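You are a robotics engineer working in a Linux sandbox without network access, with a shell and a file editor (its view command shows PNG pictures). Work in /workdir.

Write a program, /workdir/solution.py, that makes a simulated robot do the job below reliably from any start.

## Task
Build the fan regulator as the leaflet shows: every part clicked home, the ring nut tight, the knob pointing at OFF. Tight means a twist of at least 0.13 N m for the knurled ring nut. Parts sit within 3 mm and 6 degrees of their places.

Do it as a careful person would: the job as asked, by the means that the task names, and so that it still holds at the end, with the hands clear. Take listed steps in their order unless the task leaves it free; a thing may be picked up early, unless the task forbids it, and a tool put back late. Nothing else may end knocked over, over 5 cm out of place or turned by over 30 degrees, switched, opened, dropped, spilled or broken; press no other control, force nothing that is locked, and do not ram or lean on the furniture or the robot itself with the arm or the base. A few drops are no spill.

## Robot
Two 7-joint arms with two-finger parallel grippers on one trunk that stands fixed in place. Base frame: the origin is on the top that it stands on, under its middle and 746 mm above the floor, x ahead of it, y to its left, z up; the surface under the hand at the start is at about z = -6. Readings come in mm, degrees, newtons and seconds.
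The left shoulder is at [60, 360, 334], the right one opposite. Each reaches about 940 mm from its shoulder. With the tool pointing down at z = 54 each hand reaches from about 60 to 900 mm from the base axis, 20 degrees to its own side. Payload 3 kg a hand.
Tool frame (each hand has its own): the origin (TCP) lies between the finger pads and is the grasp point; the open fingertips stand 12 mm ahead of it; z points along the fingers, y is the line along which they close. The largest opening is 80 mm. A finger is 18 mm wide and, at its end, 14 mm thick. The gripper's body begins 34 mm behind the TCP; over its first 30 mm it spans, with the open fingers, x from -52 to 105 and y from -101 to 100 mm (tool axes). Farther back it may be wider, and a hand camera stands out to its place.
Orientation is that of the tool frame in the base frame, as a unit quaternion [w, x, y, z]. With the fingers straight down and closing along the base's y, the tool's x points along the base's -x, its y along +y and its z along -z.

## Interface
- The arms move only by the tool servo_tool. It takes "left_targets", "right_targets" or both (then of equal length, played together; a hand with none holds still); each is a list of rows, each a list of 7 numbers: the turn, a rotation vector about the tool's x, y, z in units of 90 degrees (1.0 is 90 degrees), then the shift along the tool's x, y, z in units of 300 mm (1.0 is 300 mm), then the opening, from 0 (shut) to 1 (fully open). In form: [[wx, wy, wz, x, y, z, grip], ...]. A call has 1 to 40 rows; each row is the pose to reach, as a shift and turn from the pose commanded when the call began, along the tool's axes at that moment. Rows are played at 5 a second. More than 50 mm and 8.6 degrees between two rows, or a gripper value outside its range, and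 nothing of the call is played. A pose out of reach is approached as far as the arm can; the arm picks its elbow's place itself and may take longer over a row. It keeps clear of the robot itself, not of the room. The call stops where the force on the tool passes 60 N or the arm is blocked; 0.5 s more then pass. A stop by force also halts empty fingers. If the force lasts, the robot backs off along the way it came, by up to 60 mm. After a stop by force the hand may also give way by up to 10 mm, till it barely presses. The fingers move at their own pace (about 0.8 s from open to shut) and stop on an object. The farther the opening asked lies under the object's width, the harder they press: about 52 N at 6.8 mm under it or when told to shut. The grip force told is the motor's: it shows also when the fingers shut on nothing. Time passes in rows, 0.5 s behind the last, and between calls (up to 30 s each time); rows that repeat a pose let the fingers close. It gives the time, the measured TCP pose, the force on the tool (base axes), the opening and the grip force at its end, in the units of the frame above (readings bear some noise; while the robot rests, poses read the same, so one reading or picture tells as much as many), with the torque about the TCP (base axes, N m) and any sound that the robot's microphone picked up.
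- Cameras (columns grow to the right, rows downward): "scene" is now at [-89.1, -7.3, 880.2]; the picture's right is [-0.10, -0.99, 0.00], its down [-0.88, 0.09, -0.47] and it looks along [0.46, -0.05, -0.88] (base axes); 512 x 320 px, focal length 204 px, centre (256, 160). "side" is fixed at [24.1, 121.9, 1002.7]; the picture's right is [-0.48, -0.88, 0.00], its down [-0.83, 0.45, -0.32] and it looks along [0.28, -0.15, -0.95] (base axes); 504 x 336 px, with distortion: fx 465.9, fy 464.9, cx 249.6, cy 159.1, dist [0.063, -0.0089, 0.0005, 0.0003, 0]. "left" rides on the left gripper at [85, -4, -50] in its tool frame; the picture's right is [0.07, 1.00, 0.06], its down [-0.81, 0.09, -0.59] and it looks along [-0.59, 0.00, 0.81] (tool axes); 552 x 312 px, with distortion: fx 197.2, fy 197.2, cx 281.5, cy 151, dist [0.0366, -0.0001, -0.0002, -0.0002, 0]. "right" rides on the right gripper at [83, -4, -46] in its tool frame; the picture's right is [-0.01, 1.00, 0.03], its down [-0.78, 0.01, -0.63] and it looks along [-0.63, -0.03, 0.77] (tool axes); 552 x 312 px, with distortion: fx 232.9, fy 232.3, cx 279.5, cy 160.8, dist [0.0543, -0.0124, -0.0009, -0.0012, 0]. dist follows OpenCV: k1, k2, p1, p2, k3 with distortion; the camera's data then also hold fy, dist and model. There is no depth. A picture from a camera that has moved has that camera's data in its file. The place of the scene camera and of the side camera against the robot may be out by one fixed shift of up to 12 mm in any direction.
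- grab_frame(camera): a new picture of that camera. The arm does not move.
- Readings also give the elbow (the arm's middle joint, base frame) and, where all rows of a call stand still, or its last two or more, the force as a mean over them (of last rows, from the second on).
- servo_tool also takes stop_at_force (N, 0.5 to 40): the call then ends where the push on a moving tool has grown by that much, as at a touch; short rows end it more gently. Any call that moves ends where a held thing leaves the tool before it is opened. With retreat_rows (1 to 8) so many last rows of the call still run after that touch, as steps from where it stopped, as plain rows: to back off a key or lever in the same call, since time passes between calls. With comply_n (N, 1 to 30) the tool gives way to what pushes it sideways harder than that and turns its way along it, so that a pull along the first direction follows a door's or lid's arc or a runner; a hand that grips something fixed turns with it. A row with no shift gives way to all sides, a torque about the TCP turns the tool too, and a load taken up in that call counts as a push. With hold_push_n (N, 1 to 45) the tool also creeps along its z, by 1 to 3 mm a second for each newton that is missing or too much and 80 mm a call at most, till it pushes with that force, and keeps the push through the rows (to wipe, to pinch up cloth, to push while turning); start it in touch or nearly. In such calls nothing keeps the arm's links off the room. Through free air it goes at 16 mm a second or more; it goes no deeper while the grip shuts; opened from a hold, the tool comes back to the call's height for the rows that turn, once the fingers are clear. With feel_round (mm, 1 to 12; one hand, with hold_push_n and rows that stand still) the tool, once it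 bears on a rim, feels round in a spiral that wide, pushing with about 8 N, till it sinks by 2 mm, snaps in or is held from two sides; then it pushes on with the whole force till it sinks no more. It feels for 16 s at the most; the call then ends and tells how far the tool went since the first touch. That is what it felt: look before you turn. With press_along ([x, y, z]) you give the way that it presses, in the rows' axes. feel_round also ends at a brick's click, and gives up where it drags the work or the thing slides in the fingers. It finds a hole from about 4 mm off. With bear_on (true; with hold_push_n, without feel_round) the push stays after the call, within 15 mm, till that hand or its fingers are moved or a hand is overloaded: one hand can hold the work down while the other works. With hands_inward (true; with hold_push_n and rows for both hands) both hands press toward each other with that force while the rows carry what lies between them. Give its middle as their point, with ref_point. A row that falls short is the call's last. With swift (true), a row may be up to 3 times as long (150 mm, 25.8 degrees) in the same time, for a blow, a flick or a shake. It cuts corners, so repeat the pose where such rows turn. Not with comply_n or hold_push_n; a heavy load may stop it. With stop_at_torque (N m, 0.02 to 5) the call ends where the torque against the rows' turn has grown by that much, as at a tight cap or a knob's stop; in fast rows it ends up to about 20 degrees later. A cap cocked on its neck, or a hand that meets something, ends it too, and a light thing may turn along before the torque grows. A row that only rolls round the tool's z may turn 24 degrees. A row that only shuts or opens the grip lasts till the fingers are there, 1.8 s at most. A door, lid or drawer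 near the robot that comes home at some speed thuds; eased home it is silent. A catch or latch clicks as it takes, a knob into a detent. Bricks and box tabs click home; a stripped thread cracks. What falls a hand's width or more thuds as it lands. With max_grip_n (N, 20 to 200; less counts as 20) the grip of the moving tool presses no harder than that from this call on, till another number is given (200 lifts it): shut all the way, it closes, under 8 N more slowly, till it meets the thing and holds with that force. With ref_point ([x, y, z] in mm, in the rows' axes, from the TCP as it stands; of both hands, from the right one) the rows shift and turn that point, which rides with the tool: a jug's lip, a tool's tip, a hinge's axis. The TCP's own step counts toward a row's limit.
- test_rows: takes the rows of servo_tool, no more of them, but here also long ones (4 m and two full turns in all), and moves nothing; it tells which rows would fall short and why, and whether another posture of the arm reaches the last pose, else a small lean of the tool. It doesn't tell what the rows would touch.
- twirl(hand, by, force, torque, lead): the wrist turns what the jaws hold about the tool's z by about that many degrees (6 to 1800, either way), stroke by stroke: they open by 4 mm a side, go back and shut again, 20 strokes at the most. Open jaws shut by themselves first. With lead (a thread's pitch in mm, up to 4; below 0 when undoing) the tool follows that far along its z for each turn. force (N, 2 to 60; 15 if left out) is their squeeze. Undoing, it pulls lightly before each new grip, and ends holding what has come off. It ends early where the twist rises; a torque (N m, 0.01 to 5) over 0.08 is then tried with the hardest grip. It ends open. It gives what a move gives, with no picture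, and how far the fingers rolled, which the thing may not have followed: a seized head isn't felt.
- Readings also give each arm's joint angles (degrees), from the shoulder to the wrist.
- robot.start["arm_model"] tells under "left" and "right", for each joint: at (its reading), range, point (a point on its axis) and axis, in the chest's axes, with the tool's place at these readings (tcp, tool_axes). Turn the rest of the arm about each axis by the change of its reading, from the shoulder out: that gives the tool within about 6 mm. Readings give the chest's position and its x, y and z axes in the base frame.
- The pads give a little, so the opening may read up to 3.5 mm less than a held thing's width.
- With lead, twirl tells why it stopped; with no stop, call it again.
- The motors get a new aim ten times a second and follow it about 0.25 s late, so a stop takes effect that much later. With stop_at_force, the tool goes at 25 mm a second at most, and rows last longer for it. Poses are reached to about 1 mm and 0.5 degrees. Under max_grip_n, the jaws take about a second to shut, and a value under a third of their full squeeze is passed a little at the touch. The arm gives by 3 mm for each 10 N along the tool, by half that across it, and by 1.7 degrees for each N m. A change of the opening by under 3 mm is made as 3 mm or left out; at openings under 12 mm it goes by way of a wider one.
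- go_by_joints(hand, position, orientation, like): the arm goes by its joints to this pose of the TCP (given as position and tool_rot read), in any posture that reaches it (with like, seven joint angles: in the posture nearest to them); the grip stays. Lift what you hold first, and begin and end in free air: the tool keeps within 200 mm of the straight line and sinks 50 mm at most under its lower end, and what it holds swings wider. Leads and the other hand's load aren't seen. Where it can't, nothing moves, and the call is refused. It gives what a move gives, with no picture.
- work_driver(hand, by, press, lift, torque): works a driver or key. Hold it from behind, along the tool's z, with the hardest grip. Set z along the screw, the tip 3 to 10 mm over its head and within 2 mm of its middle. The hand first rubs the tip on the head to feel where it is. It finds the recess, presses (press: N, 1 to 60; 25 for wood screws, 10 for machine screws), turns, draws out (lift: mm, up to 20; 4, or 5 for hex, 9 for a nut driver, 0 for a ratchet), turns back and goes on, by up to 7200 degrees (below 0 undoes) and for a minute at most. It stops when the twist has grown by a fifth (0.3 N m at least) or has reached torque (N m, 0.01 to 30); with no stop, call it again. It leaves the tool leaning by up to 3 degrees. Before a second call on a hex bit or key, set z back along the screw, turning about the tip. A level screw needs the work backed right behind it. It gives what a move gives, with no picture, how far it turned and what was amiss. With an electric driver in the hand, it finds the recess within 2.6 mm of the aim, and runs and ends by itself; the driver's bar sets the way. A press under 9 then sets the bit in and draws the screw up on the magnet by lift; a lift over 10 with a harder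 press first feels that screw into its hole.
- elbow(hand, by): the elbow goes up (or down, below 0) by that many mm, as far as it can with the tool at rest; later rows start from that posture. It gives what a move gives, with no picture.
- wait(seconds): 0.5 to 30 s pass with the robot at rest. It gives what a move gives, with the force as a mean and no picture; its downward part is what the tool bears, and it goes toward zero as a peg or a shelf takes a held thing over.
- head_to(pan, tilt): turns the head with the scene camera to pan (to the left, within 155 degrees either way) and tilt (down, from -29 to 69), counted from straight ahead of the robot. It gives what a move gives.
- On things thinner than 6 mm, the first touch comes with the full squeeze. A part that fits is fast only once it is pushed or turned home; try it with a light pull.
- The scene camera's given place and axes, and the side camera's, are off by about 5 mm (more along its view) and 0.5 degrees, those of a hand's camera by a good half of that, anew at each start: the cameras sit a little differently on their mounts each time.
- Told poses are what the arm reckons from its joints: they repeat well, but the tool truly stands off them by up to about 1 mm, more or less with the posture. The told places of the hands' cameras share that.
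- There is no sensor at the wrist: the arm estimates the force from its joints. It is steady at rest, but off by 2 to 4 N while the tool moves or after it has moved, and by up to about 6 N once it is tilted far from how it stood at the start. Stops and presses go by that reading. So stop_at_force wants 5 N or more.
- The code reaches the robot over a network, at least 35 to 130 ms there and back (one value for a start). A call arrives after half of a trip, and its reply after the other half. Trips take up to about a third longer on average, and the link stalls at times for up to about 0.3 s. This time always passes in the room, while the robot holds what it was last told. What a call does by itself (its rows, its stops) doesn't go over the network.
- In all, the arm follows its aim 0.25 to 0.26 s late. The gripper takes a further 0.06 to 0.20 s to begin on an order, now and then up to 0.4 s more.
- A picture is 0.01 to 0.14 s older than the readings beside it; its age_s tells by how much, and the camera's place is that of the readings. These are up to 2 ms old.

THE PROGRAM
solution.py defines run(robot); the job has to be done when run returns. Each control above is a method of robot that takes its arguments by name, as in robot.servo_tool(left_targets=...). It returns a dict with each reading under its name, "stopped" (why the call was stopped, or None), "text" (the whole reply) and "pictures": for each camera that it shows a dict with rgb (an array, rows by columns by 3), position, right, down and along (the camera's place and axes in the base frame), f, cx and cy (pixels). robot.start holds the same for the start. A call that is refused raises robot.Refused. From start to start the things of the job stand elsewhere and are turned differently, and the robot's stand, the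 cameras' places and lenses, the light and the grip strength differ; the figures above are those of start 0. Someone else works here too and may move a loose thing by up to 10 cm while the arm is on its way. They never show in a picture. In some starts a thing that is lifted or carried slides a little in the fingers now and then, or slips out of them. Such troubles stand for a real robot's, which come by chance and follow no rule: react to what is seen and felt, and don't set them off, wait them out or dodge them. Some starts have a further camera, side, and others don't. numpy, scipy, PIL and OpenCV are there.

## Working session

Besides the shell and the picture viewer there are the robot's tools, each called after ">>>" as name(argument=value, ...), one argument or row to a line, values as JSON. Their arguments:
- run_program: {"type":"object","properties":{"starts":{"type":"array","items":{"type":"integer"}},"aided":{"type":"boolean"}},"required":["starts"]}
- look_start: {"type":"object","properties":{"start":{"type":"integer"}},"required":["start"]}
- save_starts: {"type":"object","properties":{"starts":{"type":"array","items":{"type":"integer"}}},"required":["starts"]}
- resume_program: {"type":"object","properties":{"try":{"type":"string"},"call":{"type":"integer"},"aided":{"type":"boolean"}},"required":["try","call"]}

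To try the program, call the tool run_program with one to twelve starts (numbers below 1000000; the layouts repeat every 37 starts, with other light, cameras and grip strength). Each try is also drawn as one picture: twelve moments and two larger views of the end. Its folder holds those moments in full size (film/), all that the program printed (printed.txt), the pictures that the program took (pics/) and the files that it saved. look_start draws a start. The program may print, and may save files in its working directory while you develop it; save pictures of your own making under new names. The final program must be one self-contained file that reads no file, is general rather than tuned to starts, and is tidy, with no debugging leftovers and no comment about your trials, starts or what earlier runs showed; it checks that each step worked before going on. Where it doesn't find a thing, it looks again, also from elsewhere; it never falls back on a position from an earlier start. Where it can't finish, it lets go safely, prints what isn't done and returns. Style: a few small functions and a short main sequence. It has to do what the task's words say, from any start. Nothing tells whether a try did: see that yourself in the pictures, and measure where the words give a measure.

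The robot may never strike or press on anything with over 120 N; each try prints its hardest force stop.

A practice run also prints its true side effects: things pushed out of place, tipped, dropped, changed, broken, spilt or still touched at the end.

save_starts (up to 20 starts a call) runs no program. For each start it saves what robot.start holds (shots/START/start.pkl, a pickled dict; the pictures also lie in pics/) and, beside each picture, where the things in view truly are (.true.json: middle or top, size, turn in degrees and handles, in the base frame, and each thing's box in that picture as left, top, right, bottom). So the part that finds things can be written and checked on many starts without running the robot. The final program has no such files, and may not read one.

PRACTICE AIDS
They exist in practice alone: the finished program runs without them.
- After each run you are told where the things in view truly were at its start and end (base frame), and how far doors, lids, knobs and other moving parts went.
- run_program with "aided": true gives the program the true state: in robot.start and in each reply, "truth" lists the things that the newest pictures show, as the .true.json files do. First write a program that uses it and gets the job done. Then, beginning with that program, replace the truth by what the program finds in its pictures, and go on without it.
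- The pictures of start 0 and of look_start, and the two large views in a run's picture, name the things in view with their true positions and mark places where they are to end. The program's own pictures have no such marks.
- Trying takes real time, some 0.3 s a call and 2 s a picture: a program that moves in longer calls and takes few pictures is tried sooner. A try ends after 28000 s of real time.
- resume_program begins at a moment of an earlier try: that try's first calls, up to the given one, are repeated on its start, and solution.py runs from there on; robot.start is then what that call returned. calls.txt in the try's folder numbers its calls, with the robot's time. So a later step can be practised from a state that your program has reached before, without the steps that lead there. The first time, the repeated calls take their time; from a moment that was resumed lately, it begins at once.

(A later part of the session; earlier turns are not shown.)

```bash
cd /workdir/dev && ls && wc -l *.py | tail -60 && cat mkd.sh
```

```text
__pycache__
a_core.py
b_fit.py
bad.sh
c1.py
c10.py
c11.py
c12.py
c13.py
c2.py
c3.py
c4.py
c5.py
c6.py
c7.py
c8.py
c9.py
c_kit.py
d1.py
d_move.py
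data.py
dbg.py
e1.py
e2.py
e3.py
e_see.py
ed.py
ev.sh
f_plan.py
fake.py
g_bench.py
h1.py
h2.py
h3.py
h_work.py
i1.py
l1.py
lg.sh
lib0.py
m.png
m2.png
meas.py
mk.sh
mkd.sh
mont.py
n1.py
n2.py
old
only.py
only_nut.py
p1.py
p2.py
p3.py
p4.py
p5.py
p6.py
p7.py
p8.py
rb.py
resume.txt
s1.py
s2.py
s3.py
s4.py
s5.py
smoke.py
sp.sh
st.py
t1.py
tru.py
undef.py
util.py
v1.py
v2.py
v3.py
w1.py
w2.py
w3.py
w4.py
w5.py
x2.py
x3.py
x4.py
x5.py
x6.py
x7.py
x_nut.py
   134 d_move.py
    13 data.py
    43 dbg.py
   295 e1.py
    33 e2.py
   109 e3.py
   242 e_see.py
     4 ed.py
   174 f_plan.py
     5 fake.py
   147 g_bench.py
    15 h1.py
    30 h2.py
    16 h3.py
   374 h_work.py
    14 i1.py
     5 l1.py
    38 lib0.py
    30 meas.py
    10 mont.py
    11 n1.py
     9 n2.py
    10 only.py
     9 only_nut.py
    41 p1.py
     9 p2.py
    12 p3.py
    12 p4.py
     6 p5.py
    16 p6.py
    11 p7.py
    11 p8.py
    24 rb.py
    10 s1.py
    23 s2.py
    20 s3.py
    16 s4.py
    15 s5.py
    34 smoke.py
    17 st.py
     7 t1.py
    10 tru.py
    12 undef.py
    35 util.py
     5 v1.py
     6 v2.py
    13 v3.py
    14 w1.py
     9 w2.py
    25 w3.py
    29 w4.py
    26 w5.py
    35 x2.py
    41 x3.py
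    32 x4.py
    20 x5.py
    31 x6.py
    26 x7.py
    40 x_nut.py
  3352 total
#!/bin/bash
cd /workdir/dev; cat a_core.py b_fit.py c_kit.py d_move.py e_see.py f_plan.py g_bench.py h_work.py dbg.py > /workdir/solution.py; python undef.py /workdir/solution.py
```

```bash
cd /workdir/dev && cat a_core.py b_fit.py c_kit.py
```

```text
"""Builds the fan regulator as its leaflet shows.

The hands' cameras find each part by its colour and measure it by fitting its shape to
several pictures. Parts that lie on a side are stood up on the mat, then each is set in its
place and pressed home. Lengths are in mm, angles in degrees, poses are 4 x 4 matrices.
"""
import collections
import contextlib
import copy
import functools
import itertools
import re

import cv2
import numpy as np
from scipy.spatial.transform import Rotation

X, Y, Z = np.eye(3)
log = print  # DEBUG


class Failed(Exception):
    """A step did not work."""


def best(options):
    """Of pairs of a score and an option, the option that scores highest."""
    return max(options, key=lambda pair: pair[0])[1]


# ---------------------------------------------------------------- geometry

def shift(*offset):
    pose = np.eye(4)
    pose[:3, 3] = offset[0] if len(offset) == 1 else offset
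    return pose


def turn(rotvec):
    pose = np.eye(4)
    pose[:3, :3] = cv2.Rodrigues(np.radians(np.asarray(rotvec, float)))[0]
    return pose


def rotvec_of(pose):
    return Rotation.from_matrix(pose[:3, :3]).as_rotvec(degrees=True)


def placed(pose, position):
    """The pose's orientation at another position."""
    return shift(np.asarray(position) - pose[:3, 3]) @ pose


def apply(pose, points):
    return np.asarray(points) @ pose[:3, :3].T + pose[:3, 3]


inv = np.linalg.inv
norm = np.linalg.norm


def unit(v):
    return v / (norm(v, axis=-1, keepdims=True) + 1e-12)


def wrap(angle, about=0.0):
    return (angle - about + 180.0) % 360.0 - 180.0 + about


def bearing(v):
    return np.degrees(np.arctan2(v[1], v[0]))


def angle_between(a, b):
    return np.degrees(np.arccos(np.clip(unit(a) @ unit(b), -1, 1)))


def swing(a, b):
    """The shortest turn that takes direction a to b, as a rotation vector."""
    return unit(np.cross(a, b)) * angle_between(a, b)


def are_near(a, b, mm, degrees):
    return norm(a[:3, 3] - b[:3, 3]) < mm and norm(rotvec_of(inv(a) @ b)) < degrees


def difference(a, b):
    """The shift and the turn from pose a to b, along the outer axes."""
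    return np.r_[b[:3, 3] - a[:3, 3], rotvec_of(b @ inv(a))]


def hand_pose(position, yaw, tilt=0.0):
    """Fingers down, the camera looking along yaw; a positive tilt raises the camera."""
    return shift(position) @ turn(yaw * Z) @ turn((tilt + 180) * Y)


def line(start, goal, step=40.0, share=1.0):
    """Poses from start to goal, or over a share of that way, close enough together to be rows."""
    way, spin = goal[:3, 3] - start[:3, 3], rotvec_of(inv(start) @ goal)
    count = int(max(norm(way) / step, norm(spin) / 7.5)) + 1
    return [shift(way * t) @ start @ turn(spin * t) for t in np.linspace(0, share, count + 1)[1:]]


def through(start, waypoints):
    return [pose for a, b in zip([start] + waypoints, waypoints) for pose in line(a, b)]


# ---------------------------------------------------------------- arms

class View:
    """A picture of a hand's camera, with the tool's pose at that moment."""

    def __init__(self, picture, tool, arm):
        self.tool, self.arm, self.width = tool, arm, arm.width
        self.rgb = np.asarray(picture["rgb"], np.float32)
        self.focal = np.array([picture["f"], picture.get("fy", picture["f"])])
        self.centre = np.array([picture["cx"], picture["cy"]]) - 0.5
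        self.dist = np.asarray(picture.get("dist", np.zeros(5)), float)

    @property
    def camera(self):
        return self.tool @ self.arm.mount

    def project(self, points):
        local = apply(inv(self.camera), points)
        depth = np.maximum(local[..., 2], 1.0)
        x, y = np.clip(local[..., 0] / depth, -2, 2), np.clip(local[..., 1] / depth, -1.2, 1.2)
        k1, k2, p1, p2, k3 = self.dist
        r2 = np.minimum(x * x + y * y, 1.3 * np.sum((self.centre / self.focal) ** 2))
        radial = 1 + r2 * (k1 + r2 * (k2 + r2 * k3))
        bent = [x * radial + 2 * p1 * x * y + p2 * (r2 + 2 * x * x),
                y * radial + 2 * p2 * x * y + p1 * (r2 + 2 * y * y)]
        return np.stack(bent, -1) * self.focal + self.centre

    def rays(self, pixels):
        flat = (np.asarray(pixels, float).reshape(-1, 1, 2) - self.centre) / self.focal
        flat = cv2.undistortPoints(flat, np.eye(3), self.dist)[:, 0]
        return unit(np.c_[flat, np.ones(len(flat))]) @ self.camera[:3, :3].T

    def on_plane(self, pixels, height):
        rays, eye = self.rays(pixels), self.camera[:3, 3]
        return eye + rays * ((height - eye[2]) / np.minimum(rays[:, 2:], -1e-3))


def camera_pose(picture):
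    pose = shift(picture["position"])
    pose[:3, :3] = np.array([picture["right"], picture["down"], picture["along"]]).T
    return pose


class Arm:
    EASY_JOINTS = np.array([[-100, -45, -1, 60, -60, 10, -175], [100, 60, 1, 160, 60, 140, 85]])
    LAST_JOINTS = np.array([[-150, -70, -2, 32, -115, -25, -203], [150, 90, 2, 173, 115, 170, 113]])

    def __init__(self, robot, side, sounds):
        self.robot, self.side, self.sounds = robot, side, sounds
        self.sign = 1 if side == "left" else -1
        model, chest = robot.start["arm_model"][side], robot.start["chest position"]
        self.links = list(zip(np.add(model["point"], chest), np.array(model["axis"]), model["at"]))
        self.shoulder = self.links[0][0]
        self.opening, self.load = 80.0, None
        self.note(robot.start)
        self.first_pose = self.pose
        self.mount = self.told_mount = inv(self.pose) @ camera_pose(robot.start["pictures"][side])

    def call(self, control, **arguments):
        try:
            return self.note(getattr(self.robot, control)(**arguments))
        except self.robot.Refused as refusal:
            raise Failed(f"the robot refused a call ({refusal})") from refusal

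    def note(self, reply):
        w, x, y, z = reply[self.side + "_tool_rot"]
        self.pose = shift(reply[self.side + "_position"])
        self.pose[:3, :3] = Rotation.from_quat([x, y, z, w]).as_matrix()
        self.width = reply[self.side + "_width"]
        self.force = np.array(reply[self.side + "_contact_force"])
        self.joints = np.array(reply[self.side + "_joint angles"])
        self.elbow = np.array(reply[self.side + "_elbow"])
        self.sounds += re.findall(r"\w+", str(reply.get("heard") or ""))
        self.reply = reply  # DEBUG
        return reply

    @property
    def position(self):
        return self.pose[:3, 3]

    def look(self):
        reply = self.robot.grab_frame(camera=self.side)
        picture = reply["pictures"][self.side]
        return View(picture, camera_pose(picture) @ inv(self.told_mount), self)

    def rows(self, poses):
        rows, spin = [], np.zeros(3)
        for step in inv(self.pose) @ np.array(poses):
            short = rotvec_of(step)
            spin = min(short, short - 360 * unit(short), key=lambda option: norm(option - spin))
            rows.append(np.r_[spin / 90, step[:3, 3] / 300, self.opening / 80].tolist())
        return {self.side + "_targets": rows}

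    def play(self, poses, **options):
        """Runs through the poses; tells whether something stopped the arm."""
        for first in range(0, len(poses), 30):
            batch = line(self.pose, poses[first]) + poses[first + 1:first + 30]
            if self.call("servo_tool", **self.rows(batch[:40]), **options)["stopped"]:
                return True
        return False

    def is_at(self, pose, mm, degrees):
        return are_near(self.pose, pose, mm, degrees)

    def move(self, goal, step=40.0, **options):
        return self.play(line(self.pose, goal, step), **options)

    def settle(self, goal):
        """Takes out what is left of the way to the goal, bit by bit because short moves overshoot."""
        for _ in range(4):
            if not self.is_at(goal, 0.5, 0.5):
                self.play(line(self.pose, goal, share=0.6))

    def wait(self):
        self.call("wait", seconds=0.5)

    def set_opening(self, opening, **options):
        self.opening = float(np.clip(opening, 0, 80))
        self.play([self.pose], **options)

    def can_follow(self, poses):
        poses = poses[::-(len(poses) // 40 + 1)][::-1]
        try:
            reply = self.robot.test_rows(**self.rows(poses))
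        except self.robot.Refused as refusal:
            log("   refused", refusal)  # DEBUG
            return False
        if "fall short" in reply["text"]: log("   short", self.side, poses[-1][:3, 3], self.posture(poses[-1]), len(poses), reply["text"].split("(")[1][:70])  # DEBUG
        return "fall short" not in reply["text"]

    def raise_elbow(self):
        """The elbow drifts sideways as the wrist turns; this brings it up again."""
        out = apply(self.pose, -150 * Z) - self.shoulder
        if abs(unit(np.cross(out, Z)) @ (self.elbow - self.shoulder)) > 90:
            self.call("elbow", hand=self.side, by=150)

    def forward(self, joints):
        """The tool's pose at these joint angles, how it moves with each of them, and the elbow's place."""
        pose, points, axes = np.eye(4), [], []
        for (point, axis, first), angle in zip(self.links, joints):
            points.append(apply(pose, point))
            axes.append(pose[:3, :3] @ axis)
            pose = pose @ shift(point) @ turn((angle - first) * axis) @ shift(-point)
        pose = pose @ self.first_pose
        return pose, np.c_[np.radians(np.cross(axes, pose[:3, 3] - points)), axes].T, points[3]

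    def step_toward(self, joints, pose, moving=1):
        """The least turn of the moving joints that takes the tool toward the pose, and how far off it was."""
        reached, slopes, _ = self.forward(joints)
        slopes, error = slopes * moving, difference(reached, pose)
        step = np.linalg.solve(slopes.T @ slopes + 1e-3 * np.eye(7), slopes.T @ error)
        return step * 30 / max(abs(step).max(), 30), norm(error)

    def postures_along(self, poses):
        """The joint angles that the arm will pick by itself as it runs through the poses."""
        joints = self.joints
        for pose in np.repeat(poses, 2, 0):
            joints = joints + self.step_toward(joints, pose)[0]
            yield joints

    def posture(self, pose):
        """The joint angles that reach the pose with the elbow up, or None."""
        heading = bearing(apply(pose, -150 * Z) - self.shoulder)
        yaw = bearing(-(turn(swing(pose[:3, 2], -Z)) @ pose)[:3, 0])
        joints = np.array([-self.sign * heading, 25, 0, 120, 0, 45, self.sign * (yaw - heading)])
        for _ in range(14):
            step, error = self.step_toward(joints, pose, np.arange(7) != 2)
            if error < 0.3:
                return np.r_[joints[:6], wrap(joints[6], -45)]
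            joints = joints + step
        return None

    def strain(self, pose):
        """Zero for an easy pose, about one at a joint's limit, infinite beyond."""
        joints = self.posture(pose)
        if joints is None:
            return np.inf
        used = np.maximum((joints - self.EASY_JOINTS) / (self.LAST_JOINTS - self.EASY_JOINTS), 0)
        return np.sum(used ** 2) if used.max() < 1 else np.inf

    def sweep(self, start, goal):
        """Poses from start to goal with the joints turning evenly, so that none runs into a limit."""
        first, last = self.posture(start), self.posture(goal)
        if first is None or last is None:
            return line(start, goal)
        fine = [self.forward(joints)[0] for joints in np.linspace(first, last, int(abs(last - first).max() / 1.5) + 2)]
        poses = [start]
        for pose, beyond in zip(fine, fine[1:]):
            if len(line(poses[-1], beyond)) > 1:
                poses.append(pose)
        return poses[1:] + [goal]

# ---------------------------------------------------------------- shapes

def outline(width, depth, radius=0.0, x=0.0, y=0.0):
    """The corners of a rectangle with rounded corners, anticlockwise."""
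    steps = np.linspace(0, 90, 7 if radius > 5 else 4) if radius else np.zeros(1)
    steps = steps[:-1] if 2 * radius == width else steps
    corners = []
    for quarter, signs in enumerate([(1, 1), (-1, 1), (-1, -1), (1, -1)]):
        arc = np.radians(90 * quarter + steps)
        middle = np.multiply(signs, [width / 2 - radius, depth / 2 - radius]) + [x, y]
        corners.append(middle + radius * np.c_[np.cos(arc), np.sin(arc)])
    return np.vstack(corners)


def circle(diameter, x=0.0, y=0.0):
    return outline(diameter, diameter, diameter / 2, x, y)


def ring(corners, height):
    return np.c_[corners, np.full(len(corners), height)]


def rim_edges(corners, face, sides, spacing):
    """Edge samples round a rim: point, direction, both faces' normals, whether it is sharp."""
    steps = np.roll(corners, -1, 0) - corners
    run = np.r_[0, np.cumsum(norm(steps, axis=1))]
    count = max(int(run[-1] / spacing), 8)
    for along in (np.arange(count) + 0.5) * run[-1] / count:
        i = np.searchsorted(run, along) - 1
        if len(corners) > 4 or min(along - run[i], run[i + 1] - along) > 0.8:
            yield np.r_[corners[i] + unit(steps[i]) * (along - run[i]), unit(steps[i]), face, sides[i], 1]


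def upright_edges(lower, upper, sides, spacing):
    count = int(norm(upper[0] - lower[0]) / spacing)
    for (i, rise), k in itertools.product(enumerate(upper - lower), range(count)):
        yield np.r_[lower[i] + rise * (k + 0.5) / count, unit(rise), sides[i - 1], sides[i], len(lower) == 4]


class Shape:
    """Upright convex solids (outline, bottom, top, optional taper) and lines (outline, height) on top faces."""

    def __init__(self, solids, lines=(), spacing=1.5):
        self.edges, self.hulls, self.corners = [], [], []
        for solid in solids:
            self.add(spacing, *solid)
        for corners, height in lines:
            self.edges += rim_edges(ring(corners, height), Z, [Z] * len(corners), spacing)
        self.edges = np.array(self.edges)
        self.low, self.high = np.vstack(self.corners).min(0), np.vstack(self.corners).max(0)

    def add(self, spacing, corners, bottom, top, taper=1.0):
        lower, upper = ring(corners, bottom), ring(taper * corners, top)
        sides = unit(np.cross(np.roll(lower, -1, 0) - lower, upper - lower))
        self.edges += [*rim_edges(upper, Z, sides, spacing), *rim_edges(lower, -Z, sides, spacing),
                       *upright_edges(lower, upper, sides, spacing)]
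        self.hulls.append((np.vstack([sides, Z, -Z]), np.r_[np.sum(sides * lower, 1), top, -bottom]))
        self.corners.append(np.vstack([lower, upper]))

    def distance(self, points):
        """Roughly how far each point is outside the shape."""
        return np.min([(points @ normals.T - offsets).max(-1) for normals, offsets in self.hulls], 0)

    def hides(self, eye, points, margin):
        """Which points the shape, grown by the margin, hides from the eye."""
        hidden = np.zeros(len(points), bool)
        for normals, offsets in self.hulls:
            rate = (points - eye) @ normals.T + 1e-9
            reach = (offsets + margin - normals @ eye) / rate
            hidden |= np.where(rate < 0, reach, 0).max(1) < np.where(rate > 0, reach, 1).min(1)
        return hidden

    def seen_edges(self, eye):
        """The edge samples that show from the eye, and which of them lie on the silhouette."""
        points, sight = self.edges[:, :3], unit(eye - self.edges[:, :3])
        first, second = (np.sum(sight * self.edges[:, k:k + 3], 1) for k in (6, 9))
        outer = (first > 0) != (second > 0)
        seen = outer | (np.minimum(first, second) > 0.2) & (self.edges[:, 12] > 0)
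        seen[seen] = ~self.hides(eye, points[seen], -0.1)
        return self.edges[seen], outer[seen]


class Thing:
    """A shape at a pose and a scale."""

    def __init__(self, shape, pose, scale=1.0):
        self.shape, self.pose, self.scale = shape, pose, scale

    def at(self, pose):
        return Thing(self.shape, pose, self.scale)

    def like(self, shape):
        return Thing(shape, self.pose, self.scale)

    @property
    def position(self):
        return self.pose[:3, 3]

    def outer(self, points):
        return apply(self.pose, np.multiply(points, self.scale))

    def inner(self, points):
        return apply(inv(self.pose), points) / self.scale

    def frame(self, *offset):
        """The pose at a point of the shape."""
        return placed(self.pose, self.outer(np.hstack(offset)))

    def corners(self):
        return self.outer(np.vstack(self.shape.corners))

    def distance(self, points):
        return self.shape.distance(self.inner(points)) * self.scale

    def hides(self, eye, points, margin=1.0):
        return self.shape.hides(self.inner(eye), self.inner(points), margin)


FINGER = Shape([(outline(18, 14, y=7), -6, 12), (outline(20, 13, y=14), -16, -6),
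                (outline(21, 18, y=18), -36, -16)], spacing=3)


def fingers(tool, width):
    return [Thing(FINGER, tool @ turn(flip * Z) @ shift(width / 2 * Y)) for flip in (0, 180)]


# ---------------------------------------------------------------- fitting shapes to pictures

def sample(image, pixels):
    flat = np.asarray(pixels, np.float32).reshape(-1, pixels.shape[-2], 2)
    values = cv2.remap(image, flat, None, cv2.INTER_LINEAR, borderMode=cv2.BORDER_REPLICATE)
    return values.reshape(pixels.shape[:-1] + image.shape[2:])


def in_sight(view, points, others=()):
    """Which points are in the picture and not behind the fingers or other things."""
    pixels = view.project(points)
    seen = np.all((pixels > 4) & (pixels < np.array(view.rgb.shape[1::-1]) - 5), 1)
    for thing in [*fingers(view.tool, view.width), *others]:
        seen[seen] = ~thing.hides(view.camera[:3, 3], points[seen])
    return seen


def edge_normals(view, thing, edges):
    """Where the edge samples fall in the picture, and the directions across them there."""
    pixels = view.project(thing.outer(edges[:, :3]))
    along = unit(view.project(thing.outer(edges[:, :3] + 0.5 * edges[:, 3:6])) - pixels)
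    return pixels, along[:, ::-1] * [1, -1]


def contrast_of(step):
    """The size of a step in colour, a change of hue counting for more than one of brightness."""
    return norm(step - 0.5 * step.mean(-1, keepdims=True), axis=-1)


def slid(view, pixels, normals, reach):
    """The edge samples shifted and enlarged together, within reach, to lie best on the picture's edges."""
    spread = pixels - pixels.mean(0)
    ways = np.stack([0 * pixels + [1, 0], 0 * pixels + [0, 1], spread / max(abs(spread).max(), 8 * reach)], -1)
    amounts = np.array(list(itertools.product(np.linspace(-reach, reach, 11), repeat=3)))
    some = slice(None, None, len(pixels) // 200 + 1)
    places, across = pixels[some] + np.moveaxis(ways[some] @ amounts.T, -1, 0), normals[some] * max(reach / 7, 1)
    step = sample(view.rgb, places + across) - sample(view.rgb, places - across)
    return pixels + ways @ amounts[np.argmax(np.sqrt(contrast_of(step)).sum(1))]


def match_edges(view, thing, reach, others):
    """For each edge sample in sight: its point, the picture's edge within reach of it, its normal and contrast."""
    edges, _ = thing.shape.seen_edges(thing.inner(view.camera[:3, 3]))
    edges = edges[in_sight(view, thing.outer(edges[:, :3]), others)]
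    pixels, normals = edge_normals(view, thing, edges)
    if not len(edges):
        return edges[:, :3], pixels, normals, np.zeros(0)
    if reach > 4:
        pixels, reach = slid(view, pixels, normals, reach), 2.5
    offsets = np.arange(-reach - 1.25, reach + 1.26, 0.25)
    lines = pixels[:, None] + offsets[:, None] * normals[:, None]
    beside = (normals[:, ::-1] * [1, -1])[:, None]
    profile = sum(sample(view.rgb, lines + k * beside) for k in (-1, 0, 1)) / 3
    contrast, offsets = cv2.GaussianBlur(contrast_of(profile[:, 6:] - profile[:, :-6]), (5, 1), 1.2), offsets[3:-3]
    before, middle, after = contrast[:, :-2], contrast[:, 1:-1], contrast[:, 2:]
    peaks = np.where((middle >= before) & (middle > after), middle, 0)
    best = np.arange(len(edges)), np.argmax(peaks * np.exp(-(offsets[1:-1] / reach) ** 2), 1)
    fine = (after[best] - before[best]) / np.maximum(2 * middle[best] - before[best] - after[best], 1e-3)
    offset = offsets[1:-1][best[1]] + 0.125 * np.clip(fine, -1, 1)
    return edges[:, :3], pixels + offset[:, None] * normals, normals, peaks[best]


def nudged(pose, change):
    """The pose shifted and turned about its own origin, both along the outer axes."""
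    return placed(turn(change[3:6]) @ pose, pose[:3, 3] + change[:3])


def fit(thing, views, slack, reaches=(4, 3, 2, 1.5, 1.5), others=()):
    """Moves a thing onto its edges in the views; gives it and the share of its edges that were found.

    The slack tells how far each of these may be off: position (3), turn (3), and optionally
    scale (1) and the camera's position (3) and turn (3) on the hand, which is then corrected.
    """
    slack = np.r_[slack, np.zeros(13 - len(slack))]
    arm, mount, state = views[0].arm, views[0].arm.mount, np.zeros(13)

    def changed(state):
        change = state * slack
        arm.mount = nudged(mount, change[7:])
        return Thing(thing.shape, nudged(thing.pose, change), thing.scale + change[6])

    def misses(state):
        moved = changed(state)
        return np.concatenate([np.sum((view.project(moved.outer(points)) - found) * normals, 1)
                               for view, (points, found, normals, _) in zip(views, matches)])

    for reach in reaches:
        moved = changed(state)
        matches = [match_edges(view, moved, reach, others) for view in views]
        trust = np.clip(np.concatenate([match[3] for match in matches]) / 12, 0, 1) ** 2
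        miss = misses(state)
        slopes = np.stack([(misses(state + 0.01 * axis) - miss) / 0.01 if free else 0 * miss
                           for axis, free in zip(np.eye(13), slack)], 1)
        step = np.zeros(13)
        for _ in range(6):
            weighted = slopes.T * trust / (1 + ((miss + slopes @ step) / (0.3 * reach)) ** 2)
            step = -np.linalg.solve(weighted @ slopes + np.eye(13), weighted @ miss + state)
        state = state + step
    found = np.sqrt(trust) * np.exp(-(misses(state) / 0.8) ** 2)
    fit.debug = misses(state), trust, matches  # DEBUG
    return changed(state), found.sum() / max(len(found), 20)



# ---------------------------------------------------------------- the kit
# Sizes are nominal; the kit's true scale is measured. The nest's frame has its origin on the
# mat under the base's middle, x along the base to the robot's right and y toward the leaflet.

class Part:
    """A part of the kit.

    The seat is its place in the nest's frame, and free is how much of its foot the fingers
    must leave free there. Its outline looks the same after each of the turns; its marks
    (middle, half breadth, half length) then tell which way round it is.
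    """

    def __init__(self, name, colours, shape, seat, free, turns=(), marks=(), lead=12):
        self.name, self.colours, self.shape, self.free, self.lead = name, colours, shape, free, lead
        self.seat, self.marks = np.array(seat, float), np.array(marks)
        self.round = len(shape.corners[0]) == 48
        self.size = np.ptp(shape.corners[0], axis=0)
        self.small = self.size.max() < 40
        self.middle = self.size[2] / 2 * Z
        self.ways_round = spins(2 if self.small and not self.round else 1)
        self.turns = np.array([shift(self.middle) @ pose @ shift(-self.middle) for pose in turns])


def spins(count):
    return [turn(360 * k / count * Z) for k in range(count)]


def block(name, colour, size, x, marks=None):
    """A block for a pocket of the board. Unless it has other marks, labels lie near its top."""
    width, depth, height = size
    labels = [((side * width / 2, 0, height - 5), 3.2 * Z, -6 * side * Y) for side in (1, -1)]
    return Part(name, [colour], Shape([(outline(width, depth), 0, height)], spacing=1.2),
                (x, 0, 14), 7.5, FLIPS, marks or labels)


FLIPS = [np.eye(4), turn(180 * X)]

# A colour: hue and how far off it may be, least and most saturation, least and most lightness.
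ANY = (-9, 9)
GREEN, BLUE = (170, 40, 0.2, 9, *ANY), (245, 30, 0.33, 9, *ANY)
YELLOW, BRASS = (80, 17, 0.5, 9, -0.6, 9), (77, 15, 0.45, 9, *ANY)
RED, BROWN, MAROON = (25, 29, 0.4, 9, *ANY), (42, 25, 0.22, 1.2, -9, 0.4), (15, 30, 0.12, 0.9, -9, 0.4)
WHITE, BLACK, GLARE = (0, 180, 0, 0.42, -0.1, 9), (0, 180, 0, 0.28, -9, 0.2), (0, 180, 0, 0.8, 0.35, 9)

POCKETS = [(-45, 10, 22), (-27, 12, 27), (0, 26, 30), (24, 8, 18), (36.5, 9, 32), (50, 10, 20)]
BOARD = Part("circuit board", [GREEN], Shape(
    [(outline(116, 48, 2), 0, 6)],
    [(outline(w + 0.3, d + 0.3, x=x), 6) for x, w, d in POCKETS] + [(circle(4, x, 19), 6) for x in (-50, 50)],
    spacing=2), (0, 0, 12), 0.6, spins(2), [((x, 19, 6), 3 * Y, -4 * X) for x in (-50, 50)])
SWITCH = Part("rotary switch", [BROWN, BRASS], Shape(
    [(outline(26, 30), 0, 18), (circle(9), 18, 37), (circle(6), 37, 51)]), (0, 0, 14), 7.5)
LARGE = block("large capacitor", YELLOW, (11.6, 26.6, 19), -27)
MEDIUM = block("medium capacitor", BLUE, (9.6, 21.6, 17), -45)
SMALL = block("small capacitor", RED, (7.6, 17.6, 15), 24)
RESISTOR = block("ceramic resistor", WHITE, (9, 32, 16), 36.5)
TERMINAL = block("terminal block", GREEN, (10, 20, 15), 50, [(15.3 * Z, 3.2 * X, 7 * Y)])
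COVER = Part("cover", [WHITE], Shape(
    [(outline(128, 58, 4), 0, 30), (circle(3.5, -20, -20), 30, 33)], [(circle(10.5), 30)],
    spacing=2), (0, 0, 8.3), 16, spins(2), [((-20, -20, 31), 5 * X, 4 * Y)], lead=33)
DIAL = Part("dial plate", [MAROON], Shape(
    [(outline(54, 54, 5), 0, 4)], [(circle(10), 4), (circle(4, -20, -20), 4)]),
    (0, 0, 38.6), 0.5, spins(4), [((0, 20.5, 4), 4 * Y, -7 * X), ((-20, -20, 4), 3 * X, 3 * Y)], lead=32)
NUT = Part("ring nut", [BRASS], Shape([(circle(23.6), 0, 7)], [(circle(10), 6.8)], spacing=1.2), 
           (0, 0, 43), 1.2, lead=28)
KNOB = Part("knob", [BLACK], Shape([(circle(30), 0, 18, 0.94)], [(outline(2.4, 11.6, y=7.1), 18.2)]),
            (0, 0, 52.7), 2, [flip @ spin for flip in FLIPS for spin in spins(48)], [((0, 7.2, 18.2), 3.6 * X, 4 * Y)], lead=17)
PARTS = [BOARD, SWITCH, SMALL, MEDIUM, LARGE, TERMINAL, RESISTOR, COVER, DIAL, NUT, KNOB]

SIDES = list(itertools.product((1, -1), (1, -1)))
NEST = Shape([(outline(128, 58, 4), 0, 8), (outline(120.5, 51.5, 2), 8, 12)]
             + [(circle(3.5, x, 19), 12, 19.3) for x in (-50, 50)]
             + [(outline(32, 9.6, y=35.1 * v), 0, 6.2) for v in (1, -1)]
             + [(outline(9.6, 14.6, x=70.2 * u), 0, 6.2) for u in (1, -1)]
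             + [(outline(9.6, 24.5, x=70.2 * u, y=27.65 * v), 0, 6.2) for u, v in SIDES]
             + [(outline(24.6, 9.6, x=62.7 * u, y=35.1 * v), 0, 6.2) for u, v in SIDES], spacing=2.5)
MAT = Shape([(outline(700, 250, y=-10), -12, 0)], spacing=8)
RESTS = Shape([(outline(8, 56, x=x, y=40), 0, 12) for x in (-245, -185)]
              + [(outline(30, 30, x=285, y=52), 0, 12)], spacing=500)
TABLE = Shape([(outline(4000, 4000), -500, -12)], spacing=500)
HEADROOM = Shape([(outline(4000, 4000), -500, 45)], spacing=500)
WALLS = Shape([(outline(400, 4000, x=x), 0, 2000) for x in (-920, 920)] + [(outline(4000, 400, y=610), 0, 2000)],
              spacing=500)
LEAFLET = Shape([(outline(420, 297, y=148.5), -3, 0)], spacing=8)
LEAFLET_ROOM = Shape([(outline(430, 320, y=148.5), -160, 3)], spacing=500)
LEAFLET_LEAN = 60.0

# The robot's trunk and the room that it keeps round its arms' feet, in the base frame; and their flat plates.
STAND = Shape([(circle(120), -20, 20), (circle(80), 0, 900)]
              + [(circle(178, 60, 360 * v), 0, 450) for v in (1, -1)]
              + [(circle(198, 60, 360 * v), 40, 85) for v in (1, -1)], spacing=500)
PLATES = Shape([(outline(259, 190, x=29.5, y=355 * v), -20, 0) for v in (1, -1)], spacing=500)
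```

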